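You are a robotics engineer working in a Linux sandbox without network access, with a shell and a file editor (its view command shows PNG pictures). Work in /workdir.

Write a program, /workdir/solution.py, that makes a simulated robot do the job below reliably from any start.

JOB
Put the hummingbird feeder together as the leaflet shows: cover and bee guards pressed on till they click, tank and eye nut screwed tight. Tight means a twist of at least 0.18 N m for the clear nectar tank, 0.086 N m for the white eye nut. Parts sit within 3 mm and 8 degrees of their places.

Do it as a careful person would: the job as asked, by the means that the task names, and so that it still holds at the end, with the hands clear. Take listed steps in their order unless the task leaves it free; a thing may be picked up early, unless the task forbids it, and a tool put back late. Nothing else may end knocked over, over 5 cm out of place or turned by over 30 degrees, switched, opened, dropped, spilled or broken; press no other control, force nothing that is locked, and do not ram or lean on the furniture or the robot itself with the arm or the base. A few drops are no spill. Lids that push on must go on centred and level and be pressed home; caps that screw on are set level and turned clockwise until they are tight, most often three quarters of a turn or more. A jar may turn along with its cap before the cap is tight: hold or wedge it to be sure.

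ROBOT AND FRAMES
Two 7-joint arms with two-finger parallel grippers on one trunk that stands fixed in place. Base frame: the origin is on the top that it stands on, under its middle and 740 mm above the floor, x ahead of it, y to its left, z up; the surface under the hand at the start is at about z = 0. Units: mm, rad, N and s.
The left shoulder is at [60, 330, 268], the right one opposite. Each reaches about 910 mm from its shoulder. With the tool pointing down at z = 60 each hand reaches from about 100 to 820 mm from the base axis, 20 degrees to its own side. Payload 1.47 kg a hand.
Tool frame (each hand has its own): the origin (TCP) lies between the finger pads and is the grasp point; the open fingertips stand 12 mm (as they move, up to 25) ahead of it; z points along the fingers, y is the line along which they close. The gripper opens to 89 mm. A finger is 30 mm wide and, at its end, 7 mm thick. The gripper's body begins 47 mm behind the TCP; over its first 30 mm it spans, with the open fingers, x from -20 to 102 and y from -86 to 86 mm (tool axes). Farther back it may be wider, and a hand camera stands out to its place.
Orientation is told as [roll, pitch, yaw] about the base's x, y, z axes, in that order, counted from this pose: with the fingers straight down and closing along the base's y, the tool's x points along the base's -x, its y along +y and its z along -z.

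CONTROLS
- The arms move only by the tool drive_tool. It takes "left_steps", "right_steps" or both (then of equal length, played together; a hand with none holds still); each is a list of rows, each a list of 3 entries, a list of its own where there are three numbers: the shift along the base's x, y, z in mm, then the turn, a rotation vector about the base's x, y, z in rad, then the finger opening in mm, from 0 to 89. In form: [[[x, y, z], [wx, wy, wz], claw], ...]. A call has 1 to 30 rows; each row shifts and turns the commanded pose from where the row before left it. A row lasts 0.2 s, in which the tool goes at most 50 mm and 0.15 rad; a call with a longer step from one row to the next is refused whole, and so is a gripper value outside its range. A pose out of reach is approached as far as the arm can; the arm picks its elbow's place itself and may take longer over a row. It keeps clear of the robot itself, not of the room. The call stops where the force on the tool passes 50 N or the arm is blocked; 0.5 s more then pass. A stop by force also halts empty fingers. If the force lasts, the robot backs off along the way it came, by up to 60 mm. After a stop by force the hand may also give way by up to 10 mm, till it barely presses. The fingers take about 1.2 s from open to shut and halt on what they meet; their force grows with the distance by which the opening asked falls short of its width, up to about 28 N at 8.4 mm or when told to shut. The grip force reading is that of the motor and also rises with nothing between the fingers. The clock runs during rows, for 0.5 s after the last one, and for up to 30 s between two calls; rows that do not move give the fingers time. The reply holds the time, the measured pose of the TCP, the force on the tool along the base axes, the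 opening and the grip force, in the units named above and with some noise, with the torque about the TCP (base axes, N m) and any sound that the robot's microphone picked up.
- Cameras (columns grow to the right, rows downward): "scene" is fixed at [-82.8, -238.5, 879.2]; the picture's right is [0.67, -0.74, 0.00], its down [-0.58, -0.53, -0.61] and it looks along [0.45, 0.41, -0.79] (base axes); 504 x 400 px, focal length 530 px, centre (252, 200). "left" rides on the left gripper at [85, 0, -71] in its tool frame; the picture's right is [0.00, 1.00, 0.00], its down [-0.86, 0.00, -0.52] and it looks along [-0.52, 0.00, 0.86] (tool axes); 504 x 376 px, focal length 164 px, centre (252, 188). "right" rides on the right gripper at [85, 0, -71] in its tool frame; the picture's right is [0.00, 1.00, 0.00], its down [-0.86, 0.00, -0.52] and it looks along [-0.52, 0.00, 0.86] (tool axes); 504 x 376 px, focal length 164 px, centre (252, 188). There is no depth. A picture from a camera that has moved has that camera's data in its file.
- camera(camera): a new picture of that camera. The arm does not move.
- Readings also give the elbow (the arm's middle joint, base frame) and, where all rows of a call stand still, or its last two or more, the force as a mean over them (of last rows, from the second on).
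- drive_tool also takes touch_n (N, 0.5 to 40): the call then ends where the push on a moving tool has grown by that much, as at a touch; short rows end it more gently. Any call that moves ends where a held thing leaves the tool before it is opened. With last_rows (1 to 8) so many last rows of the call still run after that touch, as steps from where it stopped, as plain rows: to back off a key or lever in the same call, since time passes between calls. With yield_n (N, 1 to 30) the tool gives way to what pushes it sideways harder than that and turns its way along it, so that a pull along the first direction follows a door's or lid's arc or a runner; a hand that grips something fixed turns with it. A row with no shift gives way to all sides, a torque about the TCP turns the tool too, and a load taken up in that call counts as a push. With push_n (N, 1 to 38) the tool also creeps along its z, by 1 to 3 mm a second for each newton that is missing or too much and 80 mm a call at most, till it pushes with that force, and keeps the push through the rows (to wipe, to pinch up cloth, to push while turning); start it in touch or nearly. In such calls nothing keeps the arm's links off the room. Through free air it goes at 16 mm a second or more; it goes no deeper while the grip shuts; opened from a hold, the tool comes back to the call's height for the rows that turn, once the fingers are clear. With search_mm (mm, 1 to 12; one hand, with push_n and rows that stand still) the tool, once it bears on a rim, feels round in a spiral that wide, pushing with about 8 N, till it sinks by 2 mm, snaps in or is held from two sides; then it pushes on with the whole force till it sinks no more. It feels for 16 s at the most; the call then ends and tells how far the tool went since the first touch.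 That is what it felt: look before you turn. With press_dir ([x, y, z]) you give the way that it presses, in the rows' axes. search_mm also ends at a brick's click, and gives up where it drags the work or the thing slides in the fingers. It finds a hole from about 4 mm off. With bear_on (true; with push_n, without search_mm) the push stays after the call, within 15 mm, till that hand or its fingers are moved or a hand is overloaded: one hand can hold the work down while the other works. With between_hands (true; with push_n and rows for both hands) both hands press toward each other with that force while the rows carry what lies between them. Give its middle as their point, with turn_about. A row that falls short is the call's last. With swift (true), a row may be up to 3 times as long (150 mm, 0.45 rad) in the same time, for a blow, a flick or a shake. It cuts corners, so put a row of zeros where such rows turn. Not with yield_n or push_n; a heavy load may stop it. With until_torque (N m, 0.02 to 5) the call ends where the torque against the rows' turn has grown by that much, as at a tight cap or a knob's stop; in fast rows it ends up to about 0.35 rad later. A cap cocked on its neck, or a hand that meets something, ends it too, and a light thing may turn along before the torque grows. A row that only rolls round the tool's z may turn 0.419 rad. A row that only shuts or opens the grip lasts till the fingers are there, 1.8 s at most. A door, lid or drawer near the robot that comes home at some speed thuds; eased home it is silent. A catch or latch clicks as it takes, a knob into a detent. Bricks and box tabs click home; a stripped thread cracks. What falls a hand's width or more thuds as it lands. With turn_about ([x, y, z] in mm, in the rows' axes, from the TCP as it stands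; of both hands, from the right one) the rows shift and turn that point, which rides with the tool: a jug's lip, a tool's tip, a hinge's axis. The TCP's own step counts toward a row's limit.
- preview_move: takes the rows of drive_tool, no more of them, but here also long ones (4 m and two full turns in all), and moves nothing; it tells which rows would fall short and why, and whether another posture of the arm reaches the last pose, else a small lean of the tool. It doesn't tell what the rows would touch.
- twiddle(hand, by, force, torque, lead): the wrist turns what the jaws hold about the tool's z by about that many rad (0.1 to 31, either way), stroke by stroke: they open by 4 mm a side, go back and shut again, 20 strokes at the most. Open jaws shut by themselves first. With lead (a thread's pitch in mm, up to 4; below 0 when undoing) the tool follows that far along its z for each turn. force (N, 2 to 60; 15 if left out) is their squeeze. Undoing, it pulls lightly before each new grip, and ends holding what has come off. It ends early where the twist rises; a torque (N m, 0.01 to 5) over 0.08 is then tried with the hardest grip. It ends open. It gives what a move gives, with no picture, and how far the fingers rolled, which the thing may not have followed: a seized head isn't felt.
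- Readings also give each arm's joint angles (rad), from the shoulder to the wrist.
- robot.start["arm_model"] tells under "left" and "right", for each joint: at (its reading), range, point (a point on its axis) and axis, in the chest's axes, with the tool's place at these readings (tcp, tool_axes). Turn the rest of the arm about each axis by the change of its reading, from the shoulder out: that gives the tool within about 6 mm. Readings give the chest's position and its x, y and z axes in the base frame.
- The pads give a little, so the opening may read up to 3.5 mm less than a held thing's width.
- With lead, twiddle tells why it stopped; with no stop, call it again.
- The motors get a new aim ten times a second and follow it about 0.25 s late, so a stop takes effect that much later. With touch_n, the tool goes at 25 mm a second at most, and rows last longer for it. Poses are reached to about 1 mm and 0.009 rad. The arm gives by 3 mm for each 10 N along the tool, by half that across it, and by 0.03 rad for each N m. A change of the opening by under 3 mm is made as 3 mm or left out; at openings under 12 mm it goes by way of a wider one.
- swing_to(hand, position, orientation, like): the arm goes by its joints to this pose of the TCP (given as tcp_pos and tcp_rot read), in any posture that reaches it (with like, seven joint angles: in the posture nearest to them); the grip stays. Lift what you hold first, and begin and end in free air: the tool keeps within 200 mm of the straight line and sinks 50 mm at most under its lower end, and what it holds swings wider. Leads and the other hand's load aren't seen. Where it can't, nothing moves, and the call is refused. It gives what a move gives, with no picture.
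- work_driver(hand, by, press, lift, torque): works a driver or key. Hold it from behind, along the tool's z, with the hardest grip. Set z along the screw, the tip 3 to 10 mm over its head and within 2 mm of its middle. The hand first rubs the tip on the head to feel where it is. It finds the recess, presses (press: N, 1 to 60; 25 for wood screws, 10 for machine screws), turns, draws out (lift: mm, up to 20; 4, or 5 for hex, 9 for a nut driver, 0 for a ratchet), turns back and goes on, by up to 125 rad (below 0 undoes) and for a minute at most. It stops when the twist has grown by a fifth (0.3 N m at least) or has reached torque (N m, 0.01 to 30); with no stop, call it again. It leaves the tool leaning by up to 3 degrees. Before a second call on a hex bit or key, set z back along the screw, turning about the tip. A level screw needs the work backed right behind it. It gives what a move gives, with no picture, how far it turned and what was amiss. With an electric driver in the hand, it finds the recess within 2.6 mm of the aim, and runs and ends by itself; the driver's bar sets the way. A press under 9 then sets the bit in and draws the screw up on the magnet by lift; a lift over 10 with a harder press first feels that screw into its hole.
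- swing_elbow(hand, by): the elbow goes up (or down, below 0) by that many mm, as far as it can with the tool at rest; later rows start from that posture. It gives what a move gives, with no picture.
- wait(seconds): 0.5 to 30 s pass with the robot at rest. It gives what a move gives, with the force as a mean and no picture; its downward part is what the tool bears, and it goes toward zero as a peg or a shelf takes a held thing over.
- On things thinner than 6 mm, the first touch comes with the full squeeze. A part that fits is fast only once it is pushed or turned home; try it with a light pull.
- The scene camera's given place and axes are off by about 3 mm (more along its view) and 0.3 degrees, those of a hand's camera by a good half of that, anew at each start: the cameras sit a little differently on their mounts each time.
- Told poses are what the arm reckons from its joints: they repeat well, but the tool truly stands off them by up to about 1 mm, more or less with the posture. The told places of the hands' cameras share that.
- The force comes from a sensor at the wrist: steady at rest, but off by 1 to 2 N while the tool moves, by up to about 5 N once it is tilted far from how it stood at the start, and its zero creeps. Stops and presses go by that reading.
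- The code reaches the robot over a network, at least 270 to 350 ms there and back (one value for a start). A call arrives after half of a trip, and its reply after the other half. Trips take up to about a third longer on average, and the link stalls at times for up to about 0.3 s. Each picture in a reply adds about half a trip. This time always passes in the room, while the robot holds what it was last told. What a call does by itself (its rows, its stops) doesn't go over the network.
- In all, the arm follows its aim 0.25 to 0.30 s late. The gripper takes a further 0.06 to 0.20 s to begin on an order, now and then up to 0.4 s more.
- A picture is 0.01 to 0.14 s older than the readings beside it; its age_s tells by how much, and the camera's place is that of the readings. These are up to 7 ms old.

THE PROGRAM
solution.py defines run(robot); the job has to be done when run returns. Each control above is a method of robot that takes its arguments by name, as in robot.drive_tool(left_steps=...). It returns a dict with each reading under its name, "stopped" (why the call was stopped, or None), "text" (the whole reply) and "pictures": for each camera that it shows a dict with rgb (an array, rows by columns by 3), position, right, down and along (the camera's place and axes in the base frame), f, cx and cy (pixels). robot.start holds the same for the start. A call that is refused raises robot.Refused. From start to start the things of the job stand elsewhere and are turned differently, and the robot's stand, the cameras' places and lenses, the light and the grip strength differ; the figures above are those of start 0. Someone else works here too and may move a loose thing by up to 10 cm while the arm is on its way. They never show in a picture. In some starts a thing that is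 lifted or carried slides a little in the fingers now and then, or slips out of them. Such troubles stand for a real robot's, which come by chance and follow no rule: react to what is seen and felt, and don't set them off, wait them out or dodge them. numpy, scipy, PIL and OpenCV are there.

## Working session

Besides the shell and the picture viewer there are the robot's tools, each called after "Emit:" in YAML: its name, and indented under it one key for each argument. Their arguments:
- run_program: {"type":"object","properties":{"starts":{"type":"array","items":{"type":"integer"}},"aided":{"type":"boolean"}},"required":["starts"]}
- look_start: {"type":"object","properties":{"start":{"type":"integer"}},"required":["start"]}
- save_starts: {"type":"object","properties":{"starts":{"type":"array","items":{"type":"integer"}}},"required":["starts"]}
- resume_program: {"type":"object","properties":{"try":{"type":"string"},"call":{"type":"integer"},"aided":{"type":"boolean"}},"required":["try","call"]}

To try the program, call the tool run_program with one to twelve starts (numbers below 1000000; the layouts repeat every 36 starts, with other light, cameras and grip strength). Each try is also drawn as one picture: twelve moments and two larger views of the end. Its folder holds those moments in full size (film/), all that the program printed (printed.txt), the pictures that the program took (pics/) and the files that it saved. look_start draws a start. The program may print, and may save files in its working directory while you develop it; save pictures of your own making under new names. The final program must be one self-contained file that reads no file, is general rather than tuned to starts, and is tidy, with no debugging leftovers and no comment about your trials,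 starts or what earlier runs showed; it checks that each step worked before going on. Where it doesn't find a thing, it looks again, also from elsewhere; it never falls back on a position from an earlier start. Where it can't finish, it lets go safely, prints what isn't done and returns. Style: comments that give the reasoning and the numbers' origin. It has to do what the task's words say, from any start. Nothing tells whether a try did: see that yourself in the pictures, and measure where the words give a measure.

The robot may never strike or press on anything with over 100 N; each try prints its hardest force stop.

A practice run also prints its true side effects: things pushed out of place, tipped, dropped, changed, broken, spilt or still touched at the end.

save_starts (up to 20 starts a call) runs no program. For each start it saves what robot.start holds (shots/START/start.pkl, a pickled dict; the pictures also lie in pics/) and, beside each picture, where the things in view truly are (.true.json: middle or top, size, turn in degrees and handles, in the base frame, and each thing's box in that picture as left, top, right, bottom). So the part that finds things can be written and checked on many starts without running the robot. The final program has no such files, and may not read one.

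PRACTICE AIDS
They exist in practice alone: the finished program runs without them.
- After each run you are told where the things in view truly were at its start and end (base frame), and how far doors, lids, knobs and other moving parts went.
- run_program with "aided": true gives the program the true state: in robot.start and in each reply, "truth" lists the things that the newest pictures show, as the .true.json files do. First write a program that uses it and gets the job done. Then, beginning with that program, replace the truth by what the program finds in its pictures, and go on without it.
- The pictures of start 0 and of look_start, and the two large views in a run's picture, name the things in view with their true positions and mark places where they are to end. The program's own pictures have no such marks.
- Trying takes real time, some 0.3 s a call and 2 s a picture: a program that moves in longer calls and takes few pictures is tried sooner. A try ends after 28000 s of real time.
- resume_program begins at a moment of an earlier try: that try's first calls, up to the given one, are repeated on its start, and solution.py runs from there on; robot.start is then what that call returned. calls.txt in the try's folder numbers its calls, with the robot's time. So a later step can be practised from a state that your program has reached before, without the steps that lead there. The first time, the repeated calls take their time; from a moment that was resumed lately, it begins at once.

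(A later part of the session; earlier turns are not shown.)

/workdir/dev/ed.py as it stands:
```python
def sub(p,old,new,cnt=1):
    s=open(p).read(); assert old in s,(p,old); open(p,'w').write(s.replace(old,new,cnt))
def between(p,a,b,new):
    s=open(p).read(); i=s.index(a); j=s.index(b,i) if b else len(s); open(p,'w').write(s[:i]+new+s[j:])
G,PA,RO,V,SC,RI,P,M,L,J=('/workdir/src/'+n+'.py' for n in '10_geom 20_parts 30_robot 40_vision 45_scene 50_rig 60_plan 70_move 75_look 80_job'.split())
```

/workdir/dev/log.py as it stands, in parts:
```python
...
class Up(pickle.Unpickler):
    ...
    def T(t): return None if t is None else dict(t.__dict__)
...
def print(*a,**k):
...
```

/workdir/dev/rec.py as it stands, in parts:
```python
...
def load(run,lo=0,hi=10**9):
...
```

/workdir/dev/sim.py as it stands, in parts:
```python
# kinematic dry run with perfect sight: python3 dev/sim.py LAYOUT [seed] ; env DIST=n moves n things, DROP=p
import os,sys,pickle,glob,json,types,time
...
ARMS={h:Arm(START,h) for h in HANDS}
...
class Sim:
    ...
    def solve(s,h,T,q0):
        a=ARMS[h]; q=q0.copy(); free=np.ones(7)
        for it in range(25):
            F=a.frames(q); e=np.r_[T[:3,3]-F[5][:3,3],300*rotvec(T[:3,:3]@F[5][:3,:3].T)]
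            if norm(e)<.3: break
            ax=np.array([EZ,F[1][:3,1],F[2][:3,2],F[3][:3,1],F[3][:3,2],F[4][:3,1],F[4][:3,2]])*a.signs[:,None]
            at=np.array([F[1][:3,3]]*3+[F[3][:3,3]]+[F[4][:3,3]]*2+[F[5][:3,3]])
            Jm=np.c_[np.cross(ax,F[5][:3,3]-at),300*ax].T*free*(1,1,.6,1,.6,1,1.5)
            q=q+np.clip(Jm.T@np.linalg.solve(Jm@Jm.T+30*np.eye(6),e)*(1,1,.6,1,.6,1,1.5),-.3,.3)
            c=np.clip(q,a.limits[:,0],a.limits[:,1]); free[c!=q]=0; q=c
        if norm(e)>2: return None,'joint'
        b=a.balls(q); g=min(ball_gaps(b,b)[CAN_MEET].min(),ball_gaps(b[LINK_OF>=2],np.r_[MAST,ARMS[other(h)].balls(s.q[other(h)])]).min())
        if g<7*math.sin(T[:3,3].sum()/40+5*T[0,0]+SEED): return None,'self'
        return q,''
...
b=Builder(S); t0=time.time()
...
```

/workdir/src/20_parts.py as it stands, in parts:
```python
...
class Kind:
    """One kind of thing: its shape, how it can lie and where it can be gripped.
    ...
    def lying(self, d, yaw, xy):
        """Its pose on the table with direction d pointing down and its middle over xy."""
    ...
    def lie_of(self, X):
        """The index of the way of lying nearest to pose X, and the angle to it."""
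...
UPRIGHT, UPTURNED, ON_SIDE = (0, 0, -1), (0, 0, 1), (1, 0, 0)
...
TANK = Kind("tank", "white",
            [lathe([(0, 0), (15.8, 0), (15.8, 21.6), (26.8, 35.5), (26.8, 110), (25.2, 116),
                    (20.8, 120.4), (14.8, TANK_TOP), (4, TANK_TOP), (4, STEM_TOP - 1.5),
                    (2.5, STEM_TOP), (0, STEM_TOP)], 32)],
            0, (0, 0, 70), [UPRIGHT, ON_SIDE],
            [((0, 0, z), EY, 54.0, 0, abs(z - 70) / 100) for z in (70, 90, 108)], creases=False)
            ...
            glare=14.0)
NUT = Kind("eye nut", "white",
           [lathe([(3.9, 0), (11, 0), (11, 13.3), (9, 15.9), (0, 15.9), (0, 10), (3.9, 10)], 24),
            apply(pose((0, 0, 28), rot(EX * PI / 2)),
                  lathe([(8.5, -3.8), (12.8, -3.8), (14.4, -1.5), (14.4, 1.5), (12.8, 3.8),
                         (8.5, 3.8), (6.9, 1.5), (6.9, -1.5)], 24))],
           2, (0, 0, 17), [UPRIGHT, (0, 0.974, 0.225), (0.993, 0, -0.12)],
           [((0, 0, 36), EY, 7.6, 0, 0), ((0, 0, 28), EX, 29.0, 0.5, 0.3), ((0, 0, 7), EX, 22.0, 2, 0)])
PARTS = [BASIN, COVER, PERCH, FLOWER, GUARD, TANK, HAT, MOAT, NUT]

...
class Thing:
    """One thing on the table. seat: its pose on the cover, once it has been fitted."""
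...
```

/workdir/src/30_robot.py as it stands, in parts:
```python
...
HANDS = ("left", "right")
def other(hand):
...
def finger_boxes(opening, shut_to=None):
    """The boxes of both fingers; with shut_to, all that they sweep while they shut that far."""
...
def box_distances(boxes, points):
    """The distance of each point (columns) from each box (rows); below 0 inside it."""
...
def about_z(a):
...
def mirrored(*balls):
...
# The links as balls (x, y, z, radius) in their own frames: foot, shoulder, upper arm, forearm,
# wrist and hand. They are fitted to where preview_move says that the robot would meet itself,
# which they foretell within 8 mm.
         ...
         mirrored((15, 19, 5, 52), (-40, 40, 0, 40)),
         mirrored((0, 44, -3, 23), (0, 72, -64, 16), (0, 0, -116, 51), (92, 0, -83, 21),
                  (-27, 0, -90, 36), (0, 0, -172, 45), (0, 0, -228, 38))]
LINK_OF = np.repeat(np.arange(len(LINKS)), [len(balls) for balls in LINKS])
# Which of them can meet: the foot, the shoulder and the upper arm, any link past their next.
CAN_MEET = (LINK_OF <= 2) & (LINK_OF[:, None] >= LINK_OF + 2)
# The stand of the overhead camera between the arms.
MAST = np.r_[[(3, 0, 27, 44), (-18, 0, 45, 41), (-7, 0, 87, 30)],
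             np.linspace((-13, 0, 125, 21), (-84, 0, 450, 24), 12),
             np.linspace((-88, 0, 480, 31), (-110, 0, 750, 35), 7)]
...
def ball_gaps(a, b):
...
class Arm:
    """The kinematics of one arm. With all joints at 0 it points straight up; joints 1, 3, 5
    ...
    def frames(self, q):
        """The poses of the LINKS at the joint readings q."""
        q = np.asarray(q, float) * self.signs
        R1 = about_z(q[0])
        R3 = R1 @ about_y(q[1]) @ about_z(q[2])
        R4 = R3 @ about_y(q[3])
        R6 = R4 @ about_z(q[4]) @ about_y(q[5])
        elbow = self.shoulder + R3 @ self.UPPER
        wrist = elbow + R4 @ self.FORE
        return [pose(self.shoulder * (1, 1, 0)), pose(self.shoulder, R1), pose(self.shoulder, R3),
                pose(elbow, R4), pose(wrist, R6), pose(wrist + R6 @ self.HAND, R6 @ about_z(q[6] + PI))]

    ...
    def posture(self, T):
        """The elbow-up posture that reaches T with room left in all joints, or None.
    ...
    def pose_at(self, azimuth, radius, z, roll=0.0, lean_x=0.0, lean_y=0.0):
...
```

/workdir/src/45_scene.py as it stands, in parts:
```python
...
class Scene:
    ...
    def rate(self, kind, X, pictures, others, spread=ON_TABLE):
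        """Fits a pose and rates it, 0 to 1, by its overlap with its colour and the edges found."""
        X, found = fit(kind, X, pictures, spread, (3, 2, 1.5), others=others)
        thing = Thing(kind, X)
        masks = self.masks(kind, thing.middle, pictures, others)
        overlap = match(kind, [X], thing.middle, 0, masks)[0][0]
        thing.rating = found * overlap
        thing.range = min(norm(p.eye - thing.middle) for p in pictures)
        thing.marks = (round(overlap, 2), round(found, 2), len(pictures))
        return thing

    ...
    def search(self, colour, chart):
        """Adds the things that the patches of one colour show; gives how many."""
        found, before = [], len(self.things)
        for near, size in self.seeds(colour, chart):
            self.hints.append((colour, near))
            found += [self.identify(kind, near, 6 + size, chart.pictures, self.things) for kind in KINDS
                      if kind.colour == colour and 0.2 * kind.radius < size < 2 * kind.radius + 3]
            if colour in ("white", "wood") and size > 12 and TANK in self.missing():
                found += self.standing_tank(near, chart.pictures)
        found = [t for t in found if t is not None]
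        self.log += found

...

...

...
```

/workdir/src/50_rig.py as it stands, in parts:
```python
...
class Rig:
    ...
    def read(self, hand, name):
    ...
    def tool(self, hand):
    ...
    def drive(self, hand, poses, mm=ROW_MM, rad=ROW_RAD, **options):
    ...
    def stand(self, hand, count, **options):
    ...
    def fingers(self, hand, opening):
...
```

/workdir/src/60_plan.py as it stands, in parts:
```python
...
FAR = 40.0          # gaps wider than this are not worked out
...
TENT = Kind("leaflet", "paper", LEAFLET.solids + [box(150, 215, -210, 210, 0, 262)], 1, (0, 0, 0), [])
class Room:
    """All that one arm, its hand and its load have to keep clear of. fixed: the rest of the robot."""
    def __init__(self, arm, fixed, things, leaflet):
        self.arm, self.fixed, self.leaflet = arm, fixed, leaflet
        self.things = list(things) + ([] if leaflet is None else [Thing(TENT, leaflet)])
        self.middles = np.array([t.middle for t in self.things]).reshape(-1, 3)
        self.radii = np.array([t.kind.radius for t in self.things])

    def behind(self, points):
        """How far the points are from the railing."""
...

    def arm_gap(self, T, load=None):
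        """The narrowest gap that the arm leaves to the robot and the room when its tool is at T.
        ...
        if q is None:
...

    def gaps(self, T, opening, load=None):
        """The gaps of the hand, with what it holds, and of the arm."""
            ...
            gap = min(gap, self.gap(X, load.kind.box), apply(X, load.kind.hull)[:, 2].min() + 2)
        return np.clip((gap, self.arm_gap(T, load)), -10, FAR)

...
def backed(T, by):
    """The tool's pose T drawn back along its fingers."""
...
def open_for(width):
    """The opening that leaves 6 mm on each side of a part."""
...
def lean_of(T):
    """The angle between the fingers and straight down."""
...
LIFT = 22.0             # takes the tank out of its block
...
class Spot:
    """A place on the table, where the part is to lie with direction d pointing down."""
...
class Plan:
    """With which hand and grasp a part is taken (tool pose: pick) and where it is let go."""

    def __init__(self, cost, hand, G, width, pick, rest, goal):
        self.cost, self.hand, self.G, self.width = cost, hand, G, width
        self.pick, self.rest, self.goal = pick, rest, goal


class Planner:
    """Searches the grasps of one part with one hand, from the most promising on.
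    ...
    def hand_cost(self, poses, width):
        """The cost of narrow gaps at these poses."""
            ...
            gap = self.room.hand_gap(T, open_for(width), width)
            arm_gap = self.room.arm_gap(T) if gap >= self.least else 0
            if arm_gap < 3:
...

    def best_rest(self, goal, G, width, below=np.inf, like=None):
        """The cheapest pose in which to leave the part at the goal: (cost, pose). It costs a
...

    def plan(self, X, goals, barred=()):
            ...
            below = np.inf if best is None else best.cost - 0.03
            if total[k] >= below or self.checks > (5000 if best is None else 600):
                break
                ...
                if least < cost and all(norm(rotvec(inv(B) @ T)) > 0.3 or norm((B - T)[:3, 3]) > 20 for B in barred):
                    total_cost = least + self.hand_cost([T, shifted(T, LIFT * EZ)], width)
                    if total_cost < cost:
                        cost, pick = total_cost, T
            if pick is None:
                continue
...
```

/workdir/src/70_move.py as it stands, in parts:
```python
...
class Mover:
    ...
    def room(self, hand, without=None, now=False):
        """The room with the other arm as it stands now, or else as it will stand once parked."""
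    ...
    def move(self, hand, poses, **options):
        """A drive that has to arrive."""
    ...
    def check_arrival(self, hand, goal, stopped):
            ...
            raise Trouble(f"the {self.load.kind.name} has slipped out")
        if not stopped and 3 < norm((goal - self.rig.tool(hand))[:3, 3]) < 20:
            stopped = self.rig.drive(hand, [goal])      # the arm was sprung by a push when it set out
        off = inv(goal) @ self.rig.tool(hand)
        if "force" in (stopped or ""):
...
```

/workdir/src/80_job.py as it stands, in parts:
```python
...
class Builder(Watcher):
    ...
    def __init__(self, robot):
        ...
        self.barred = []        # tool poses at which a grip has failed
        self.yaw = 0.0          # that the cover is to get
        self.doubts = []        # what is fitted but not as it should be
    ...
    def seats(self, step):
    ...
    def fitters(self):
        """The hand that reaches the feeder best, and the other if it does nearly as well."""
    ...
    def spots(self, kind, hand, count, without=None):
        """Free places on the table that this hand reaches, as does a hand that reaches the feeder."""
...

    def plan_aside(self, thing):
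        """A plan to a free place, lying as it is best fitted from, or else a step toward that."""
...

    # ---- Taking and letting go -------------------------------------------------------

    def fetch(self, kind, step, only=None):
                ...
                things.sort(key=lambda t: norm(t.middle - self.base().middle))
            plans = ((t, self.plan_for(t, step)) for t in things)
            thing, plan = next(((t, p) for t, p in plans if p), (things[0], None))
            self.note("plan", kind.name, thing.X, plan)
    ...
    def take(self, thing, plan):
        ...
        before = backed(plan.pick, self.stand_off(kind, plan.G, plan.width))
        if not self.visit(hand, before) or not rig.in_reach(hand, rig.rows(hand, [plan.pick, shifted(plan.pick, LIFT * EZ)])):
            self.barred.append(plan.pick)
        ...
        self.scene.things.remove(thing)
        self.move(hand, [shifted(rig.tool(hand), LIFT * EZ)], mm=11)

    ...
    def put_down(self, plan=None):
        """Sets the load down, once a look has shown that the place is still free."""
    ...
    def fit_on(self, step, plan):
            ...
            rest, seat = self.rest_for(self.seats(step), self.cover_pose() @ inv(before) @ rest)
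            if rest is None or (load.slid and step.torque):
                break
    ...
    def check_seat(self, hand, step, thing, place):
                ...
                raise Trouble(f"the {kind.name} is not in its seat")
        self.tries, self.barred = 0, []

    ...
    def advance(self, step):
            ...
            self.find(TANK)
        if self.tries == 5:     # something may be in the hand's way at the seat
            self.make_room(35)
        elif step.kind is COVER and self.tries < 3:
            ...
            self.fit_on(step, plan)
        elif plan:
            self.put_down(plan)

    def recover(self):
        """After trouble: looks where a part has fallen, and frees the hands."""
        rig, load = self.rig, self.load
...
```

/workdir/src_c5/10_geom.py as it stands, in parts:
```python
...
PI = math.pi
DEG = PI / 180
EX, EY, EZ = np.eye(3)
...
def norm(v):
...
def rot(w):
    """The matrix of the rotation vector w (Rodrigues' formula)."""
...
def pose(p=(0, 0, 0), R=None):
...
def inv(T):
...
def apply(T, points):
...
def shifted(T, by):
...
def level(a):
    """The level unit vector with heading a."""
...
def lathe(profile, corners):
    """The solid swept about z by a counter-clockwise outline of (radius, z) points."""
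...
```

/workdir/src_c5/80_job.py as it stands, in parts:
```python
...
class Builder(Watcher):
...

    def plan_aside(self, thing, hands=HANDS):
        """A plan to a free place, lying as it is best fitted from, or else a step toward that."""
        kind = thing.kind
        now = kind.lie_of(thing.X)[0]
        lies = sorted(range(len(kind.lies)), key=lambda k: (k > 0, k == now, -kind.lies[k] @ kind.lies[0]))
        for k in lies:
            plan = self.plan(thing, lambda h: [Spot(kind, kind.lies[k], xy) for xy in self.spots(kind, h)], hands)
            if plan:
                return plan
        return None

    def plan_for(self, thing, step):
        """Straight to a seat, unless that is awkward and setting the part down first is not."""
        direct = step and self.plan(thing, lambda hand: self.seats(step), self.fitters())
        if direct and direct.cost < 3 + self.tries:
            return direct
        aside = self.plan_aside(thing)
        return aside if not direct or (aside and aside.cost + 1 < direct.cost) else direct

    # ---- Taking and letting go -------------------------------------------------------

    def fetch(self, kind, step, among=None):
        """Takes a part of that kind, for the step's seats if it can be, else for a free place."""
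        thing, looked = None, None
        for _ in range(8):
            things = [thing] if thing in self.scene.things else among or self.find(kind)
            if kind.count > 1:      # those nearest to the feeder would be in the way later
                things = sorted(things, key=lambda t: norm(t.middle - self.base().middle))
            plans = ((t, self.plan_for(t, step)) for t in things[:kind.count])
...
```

```bash
cd /workdir && cat > /tmp/e.py <<'E'
exec(open('dev/ed.py').read())
# nut
between(PA,'NUT = Kind(','PARTS = [','''NUT = Kind("eye nut", "white",
           [lathe([(3.9, 0), (11.1, 0), (11.1, 14.3), (8.7, 16.3), (0, 16.3), (0, 10), (3.9, 10)], 24),
            apply(pose((0, 0, 28), rot(EX * PI / 2)),
                  lathe([(6.9, -4.1), (14.7, -4.1), (14.7, 4.1), (6.9, 4.1)], 24))],
           2, (0, 0, 17), [UPRIGHT, (0, 0.974, 0.225), (0.992, 0, -0.128)],
           [((0, 0, 36), EY, 8.2, 0, 0), ((0, 0, 28), EX, 29.4, 0.5, 0.3), ((0, 0, 7), EX, 22.2, 2, 0)])
''')
# fingers as their own link
sub(RO,'''# wrist and hand. They are fitted''','''# wrist, hand and open fingers. They are fitted''')
sub(RO,'''         mirrored((0, 44, -3, 23), (0, 72, -64, 16), (0, 0, -116, 51), (92, 0, -83, 21),
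                  (-27, 0, -90, 36), (0, 0, -172, 45), (0, 0, -228, 38))]''','''         mirrored((0, 0, -116, 51), (92, 0, -83, 21), (-27, 0, -90, 36), (0, 0, -172, 45),
                  (0, 0, -228, 38)),
         mirrored((0, 44, -3, 23), (0, 72, -64, 16))]''')
sub(RO,'''CAN_MEET = (LINK_OF <= 2) & (LINK_OF[:, None] >= LINK_OF + 2)
''','''CAN_MEET = (LINK_OF <= 2) & (LINK_OF[:, None] >= LINK_OF + 2) & (LINK_OF[:, None] <= 5)
# The robot keeps its fingers out of a drum round each arm's foot; they may reach in under it.
FOOT = Kind("arm's foot", None, [lathe([(0, 0), (66, 0), (66, 33), (83, 33), (83, 105), (0, 105)], 48)],
            0, (0, 0, 0), [])
''')
sub(RO,'''        return [pose(self.shoulder * (1, 1, 0)), pose(self.shoulder, R1), pose(self.shoulder, R3),
                pose(elbow, R4), pose(wrist, R6), pose(wrist + R6 @ self.HAND, R6 @ about_z(q[6] + PI))]''','''        tool = pose(wrist + R6 @ self.HAND, R6 @ about_z(q[6] + PI))
        return [pose(self.shoulder * (1, 1, 0)), pose(self.shoulder, R1), pose(self.shoulder, R3),
                pose(elbow, R4), pose(wrist, R6), tool, tool]''')
sub(P,'''        self.things = list(things) + ([] if leaflet is None else [Thing(TENT, leaflet)])
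''','''        self.things = list(things) + [Thing(FOOT, pose(arm.shoulder * (1, side, 0))) for side in (1, -1)]
        if leaflet is not None:
            self.things.append(Thing(TENT, leaflet))
''')
between(P,'    def arm_gap(self','    def gaps(self','''    def arm_gap(self, T, opening, load=None):
        """The narrowest gap that the arm leaves to the robot and the room when its tool is at T.
        The elbow may stand a little otherwise than planned, so things are given 15 mm more."""
        q = self.arm.posture(T)
        if q is None:
            return -np.inf
        balls = self.arm.balls(q)
        links = balls[(LINK_OF >= 2) & (LINK_OF < 5)][2:]       # the first two sit on the shoulder
        gaps = [(links[:, 2] - links[:, 3]).min() - 15, (self.behind(links[:, :3]) - links[:, 3]).min(),
                ball_gaps(balls, balls)[CAN_MEET].min(),
                ball_gaps(balls[(LINK_OF >= 2) & (LINK_OF <= 5)], self.fixed).min()]
        for k in np.nonzero((ball_gaps(links, np.c_[self.middles, self.radii]) < FAR + 15).any(0))[0]:
            cloud = apply(self.things[k].X, self.things[k].kind.cloud)
            gaps.append(ball_gaps(links, np.c_[cloud, np.zeros(len(cloud))]).min() - 15)
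        # The robot keeps its fingers 8 mm farther off. Low on a foot's front, FOOT is more exact.
        body = np.r_[self.fixed, balls[LINK_OF <= 2]]
        body = body[(body[:, 2] > 100) | (body[:, 0] < 20)]
        shapes = [(T, finger_boxes(opening), 8)] + ([] if load is None else [(T @ inv(load.G), load.kind.box, 0)])
        for X, boxes, more in shapes:
            gaps.append((box_distances(boxes, apply(inv(X), body[:, :3])) - body[:, 3]).min() - more)
        return float(min(gaps))

''')
sub(P,'self.arm_gap(T, load)), -10','self.arm_gap(T, opening, load)), -10')
sub(P,'self.room.arm_gap(T) if gap','self.room.arm_gap(T, open_for(width)) if gap')
sub(P,'''    """With which hand and grasp a part is taken (tool pose: pick) and where it is let go."""

    def __init__(self, cost, hand, G, width, pick, rest, goal):
        self.cost, self.hand, self.G, self.width = cost, hand, G, width
        self.pick, self.rest, self.goal = pick, rest, goal
''','''    """With which hand and grasp a part is taken (tool poses: pick, lifted) and where it is let go."""

    def __init__(self, cost, hand, G, width, poses, rest, goal):
        self.cost, self.hand, self.G, self.width = cost, hand, G, width
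        (self.pick, self.lifted), self.rest, self.goal = poses, rest, goal
''')
sub(P,'''                    total_cost = least + self.hand_cost([T, shifted(T, LIFT * EZ)], width)
                    if total_cost < cost:
                        cost, pick = total_cost, T
''','''                    more, lifted = self.pick_cost(T, width)
                    if least + more < cost:
                        cost, pick = least + more, (T, lifted)
''')
sub(P,'''    def best_rest(self''','''    def pick_cost(self, T, width):
        """The cost of the gaps when a part is taken at T, and the pose to which it is lifted:
        straight up, or back along the fingers where something overhangs them."""
        cost = self.hand_cost([T], width)
        for more, lifted in ((0, shifted(T, LIFT * EZ)), (0.3, backed(T, LIFT / math.cos(lean_of(T))))):
            more += self.hand_cost([lifted], width) if cost < np.inf else np.inf
            if more < np.inf:
                return max(cost, more), lifted
        return np.inf, None

    def best_rest(self''')
sub(P,'self.checks > (5000 if best is None else 600)','self.checks > (6000 if best is None else 800)')
sub(J,'[plan.pick, shifted(plan.pick, LIFT * EZ)]','[plan.pick, plan.lifted]')
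sub(J,'self.move(hand, [shifted(rig.tool(hand), LIFT * EZ)], mm=11)','self.move(hand, [plan.lifted], mm=11)')
# planning order
between(J,'    def plan_aside(self','    # ---- Taking','''    def plan_aside(self, thing, hands=HANDS):
        """A plan to a free place, lying as it is best fitted from, or else a step toward that."""
        kind, best = thing.kind, None
        now = kind.lie_of(thing.X)[0]
        lies = sorted(range(len(kind.lies)), key=lambda k: (k > 0, k == now, -kind.lies[k] @ kind.lies[0]))
        for count in (3, 10):
            for k in lies:
                plan = self.plan(thing, lambda hand: [Spot(kind, kind.lies[k], xy)
                                                      for xy in self.spots(kind, hand, count, thing)], hands)
                if plan:
                    plan.cost += 3.5 * (k > 0)      # about what taking it once more will cost
                    best = plan if best is None or plan.cost < best.cost else best
                if best and best.cost < 6:
                    return best
            if best:
                break
        return best

    def plan_for(self, thing, step, hands=HANDS):
        """Straight to a seat, unless that is awkward and setting the part down first is not."""
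        direct = step and self.plan(thing, lambda hand: self.seats(step),
                                    [hand for hand in self.fitters() if hand in hands])
        if direct and direct.cost < 3 + self.tries:
            return direct
        aside = self.plan_aside(thing, hands)
        return aside if not direct or (aside and aside.cost + 1 < direct.cost) else direct

''')
sub(J,'''            plans = ((t, self.plan_for(t, step)) for t in things)
''','''            # The hand that has just looked at it has the first say.
            plans = ((t, looked.get(t) in HANDS and self.plan_for(t, step, [looked[t]]) or self.plan_for(t, step))
                     for t in things)
''')
sub(J,'''        if self.tries == 5:     # something may be in the hand's way at the seat
''','''        if self.detours == 3:       # something may be in the hand's way at the seat
            self.detours += 1
''')
sub(J,'''        elif plan:
            self.put_down(plan)

    def recover''','''        elif plan:
            self.detours += 1
            self.put_down(plan)

    def recover''')
sub(J,'''        self.tries, self.barred = 0, []''','''        self.tries, self.detours, self.barred = 0, 0, []''')
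sub(J,'''        self.yaw = 0.0 ''','''        self.detours = 0        # how often the next part has been set down on its way
        self.yaw = 0.0 ''')
sub(J,'if rest is None or (load.slid and step.torque):','if rest is None or (load.slid and step.torque and self.tries < 6):')
# phantoms
sub(SC,'''        found = [t for t in found if t is not None]
''','''        # Parts in the feeder are no loose ones, even where it has turned unseen.
        seated = [t for t in self.things if t.seat is not None]
        found = [t for t in found if t is not None and sum(s.kind is t.kind for s in seated) < t.kind.count
                 and all(norm((s.middle - t.middle)[:2]) > 15 for s in seated if s.kind is t.kind)]
''')
sub(SC,'''        thing.marks = (round(overlap''','''        low = apply(X, kind.hull)[:, 2].min()
        if abs(low) < 4:        # heights are seen less exactly than that; it lies on the table
            thing.X = shifted(X, -low * EZ)
        thing.marks = (round(overlap''')
sub(M,'''        if not stopped and 3 < norm((goal - self.rig.tool(hand))[:3, 3]) < 20:
            stopped = self.rig.drive(hand, [goal])      # the arm was sprung by a push when it set out
''','''        # The arm may still be on its way, or have been sprung by a push when it set out.
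        for again in (lambda: self.rig.stand(hand, 3), lambda: self.rig.drive(hand, [goal], mm=4)):
            if not stopped and 3 < norm((goal - self.rig.tool(hand))[:3, 3]) < 20:
                stopped = again()
''')
p='dev/sim.py'
sub(p,"b=a.balls(q); g=min(ball_gaps(b,b)[CAN_MEET].min(),ball_gaps(b[LINK_OF>=2],np.r_[MAST,ARMS[other(h)].balls(s.q[other(h)])]).min())\n",
"""b=a.balls(q); fx=np.r_[MAST,ARMS[other(h)].balls(s.q[other(h)])]; g=min(ball_gaps(b,b)[CAN_MEET].min(),ball_gaps(b[(LINK_OF>=2)&(LINK_OF<6)],fx).min())
        bd=np.r_[fx,b[LINK_OF<=2]]; bd=bd[(bd[:,2]>100)|(bd[:,0]<20)]; fb=finger_boxes(s.op[h])
        g=min(g,(box_distances(fb,apply(inv(T),bd[:,:3]))-bd[:,3]).min()-8)
        for a2 in ARMS.values():
            if norm((T[:3,3]-a2.shoulder)[:2])<200 and box_distances(fb,apply(inv(T),FOOT.cloud+a2.shoulder*(1,1,0))).min()<0: return None,'foot'
""")
E
python3 /tmp/e.py; cat > dev/foot.py <<'E'
exec(open('/workdir/dev/rec.py').read())
START=pickle.load(open('/workdir/shots/12/start.pkl','rb')); A={h:Arm(START,h) for h in HANDS}
for k in [globals()[n] for n in sys.argv[1:]]:
  for r in (88,94,100,108,118,130):
    line=[]
    for az in (-70,-20,30,80):
        for yaw in ((0,.3) if k.fold!=1 else (0,1.6,3.1,4.7)) if k.fold else (0,):
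            d=k.lies[int(k in(NUT,TANK))]; X=k.lying(d,yaw*(1+4*(k is NUT))+az*DEG,A['right'].shoulder+r*level(az*DEG))
            if np.linalg.norm(apply(X,k.cloud)[:,:2]-A['right'].shoulder[:2],axis=1).min()<70: line.append('  .  '); continue
            h='right'; o=A['left']; room=Room(A[h],np.r_[MAST,o.balls(o.posture(o.pose_at(1,400,350)))],[],None); t=time.time()
            p=Planner(room,h,k).plan(X,[Spot(k,d,np.array([400,-400,0.]))])
            line.append(f'{p.cost:.1f}/{lean_of(p.pick)/DEG:.0f}' if p else f'--{time.time()-t:.0f}s')
    print(k.name,r,' '.join(line),flush=True)
E
(python3 dev/foot.py GUARD FLOWER MOAT > /tmp/f1 & python3 dev/foot.py PERCH NUT > /tmp/f2; wait); cat /tmp/f1 /tmp/f2
```

```text
bee guard 88 --0s --0s --0s --0s
bee guard 94 --0s --0s --0s --0s
bee guard 100 3.4/30 3.4/30 3.4/30 3.4/30
bee guard 108 3.1/30 3.1/30 3.1/30 3.1/30
bee guard 118 2.9/30 2.9/30 2.9/30 2.9/30
bee guard 130 2.7/30 2.7/30 2.7/30 2.7/30
flower 88 --0s --0s --0s --0s --0s --0s --0s --0s
flower 94 --0s --0s --0s --0s --0s --0s --0s --0s
flower 100 --0s 3.0/38 --0s 3.0/38 --0s 3.0/38 --0s 3.0/38
flower 108 2.9/30 2.6/30 2.9/30 2.6/38 2.9/30 2.6/30 2.9/30 2.6/30
flower 118 2.5/30 2.4/30 2.5/30 2.4/30 2.5/30 2.4/30 2.5/30 2.4/30
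flower 130 2.3/30 2.3/30 2.3/30 2.3/30 2.3/30 2.3/30 2.3/30 2.3/30
ant moat 88   .     .     .     .  
ant moat 94 2.0/38 2.1/38 2.1/38 1.9/38
ant moat 100 1.7/30 1.6/30 1.7/30 1.7/30
ant moat 108 1.4/30 1.4/30 1.4/30 1.4/30
ant moat 118 1.3/30 1.3/30 1.3/30 1.3/30
ant moat 130 1.1/30 1.1/30 1.1/30 1.1/30
perch 88   .     .     .     .     .     .     .     .     .     .     .     .     .     .     .     .  
perch 94 3.3/36 3.6/36 1.3/32 3.5/36 3.4/36 3.6/36 1.3/32 3.5/36 3.4/36 3.6/36 1.3/32 3.5/36 3.3/36 3.5/36 1.3/32 3.5/36
perch 100 2.5/36 3.0/42 1.2/32 3.0/42 2.5/36 3.0/42 1.2/32 3.0/42 2.5/36 3.0/42 1.2/32 3.0/42 2.5/36 3.0/42 1.2/32 3.0/42
perch 108 1.7/36 2.9/36 1.1/32 2.9/36 1.7/36 2.9/36 1.1/32 2.9/36 1.7/36 2.9/36 1.1/32 2.9/36 1.7/36 2.9/36 1.1/32 2.9/36
perch 118 1.3/36 2.8/36 1.0/32 2.7/36 1.3/36 2.8/36 1.0/32 2.7/36 1.3/36 2.8/36 1.0/32 2.7/36 1.3/36 2.8/36 1.0/32 2.7/36
perch 130 1.1/36 2.7/36 0.9/32 2.6/36 1.1/36 2.7/36 0.9/32 2.6/36 1.1/36 2.7/36 0.9/32 2.6/36 1.1/36 2.7/36 0.9/32 2.6/36
eye nut 88 --0s   .   --0s   .   --0s   .   --0s   .  
eye nut 94 --0s 2.0/32 --0s 2.0/32 --0s 2.0/32 --0s 2.0/32
eye nut 100 --0s 1.9/32 --0s 1.9/32 --0s 1.9/32 --0s 1.9/32
eye nut 108 --0s 1.8/32 --0s 1.8/32 --0s 1.8/32 --0s 1.8/32
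eye nut 118 --0s 1.7/32 --0s 1.7/32 --0s 1.7/32 --0s 1.7/32
eye nut 130 --0s 1.6/32 --0s 1.6/32 --0s 1.6/32 --0s 1.6/32
```

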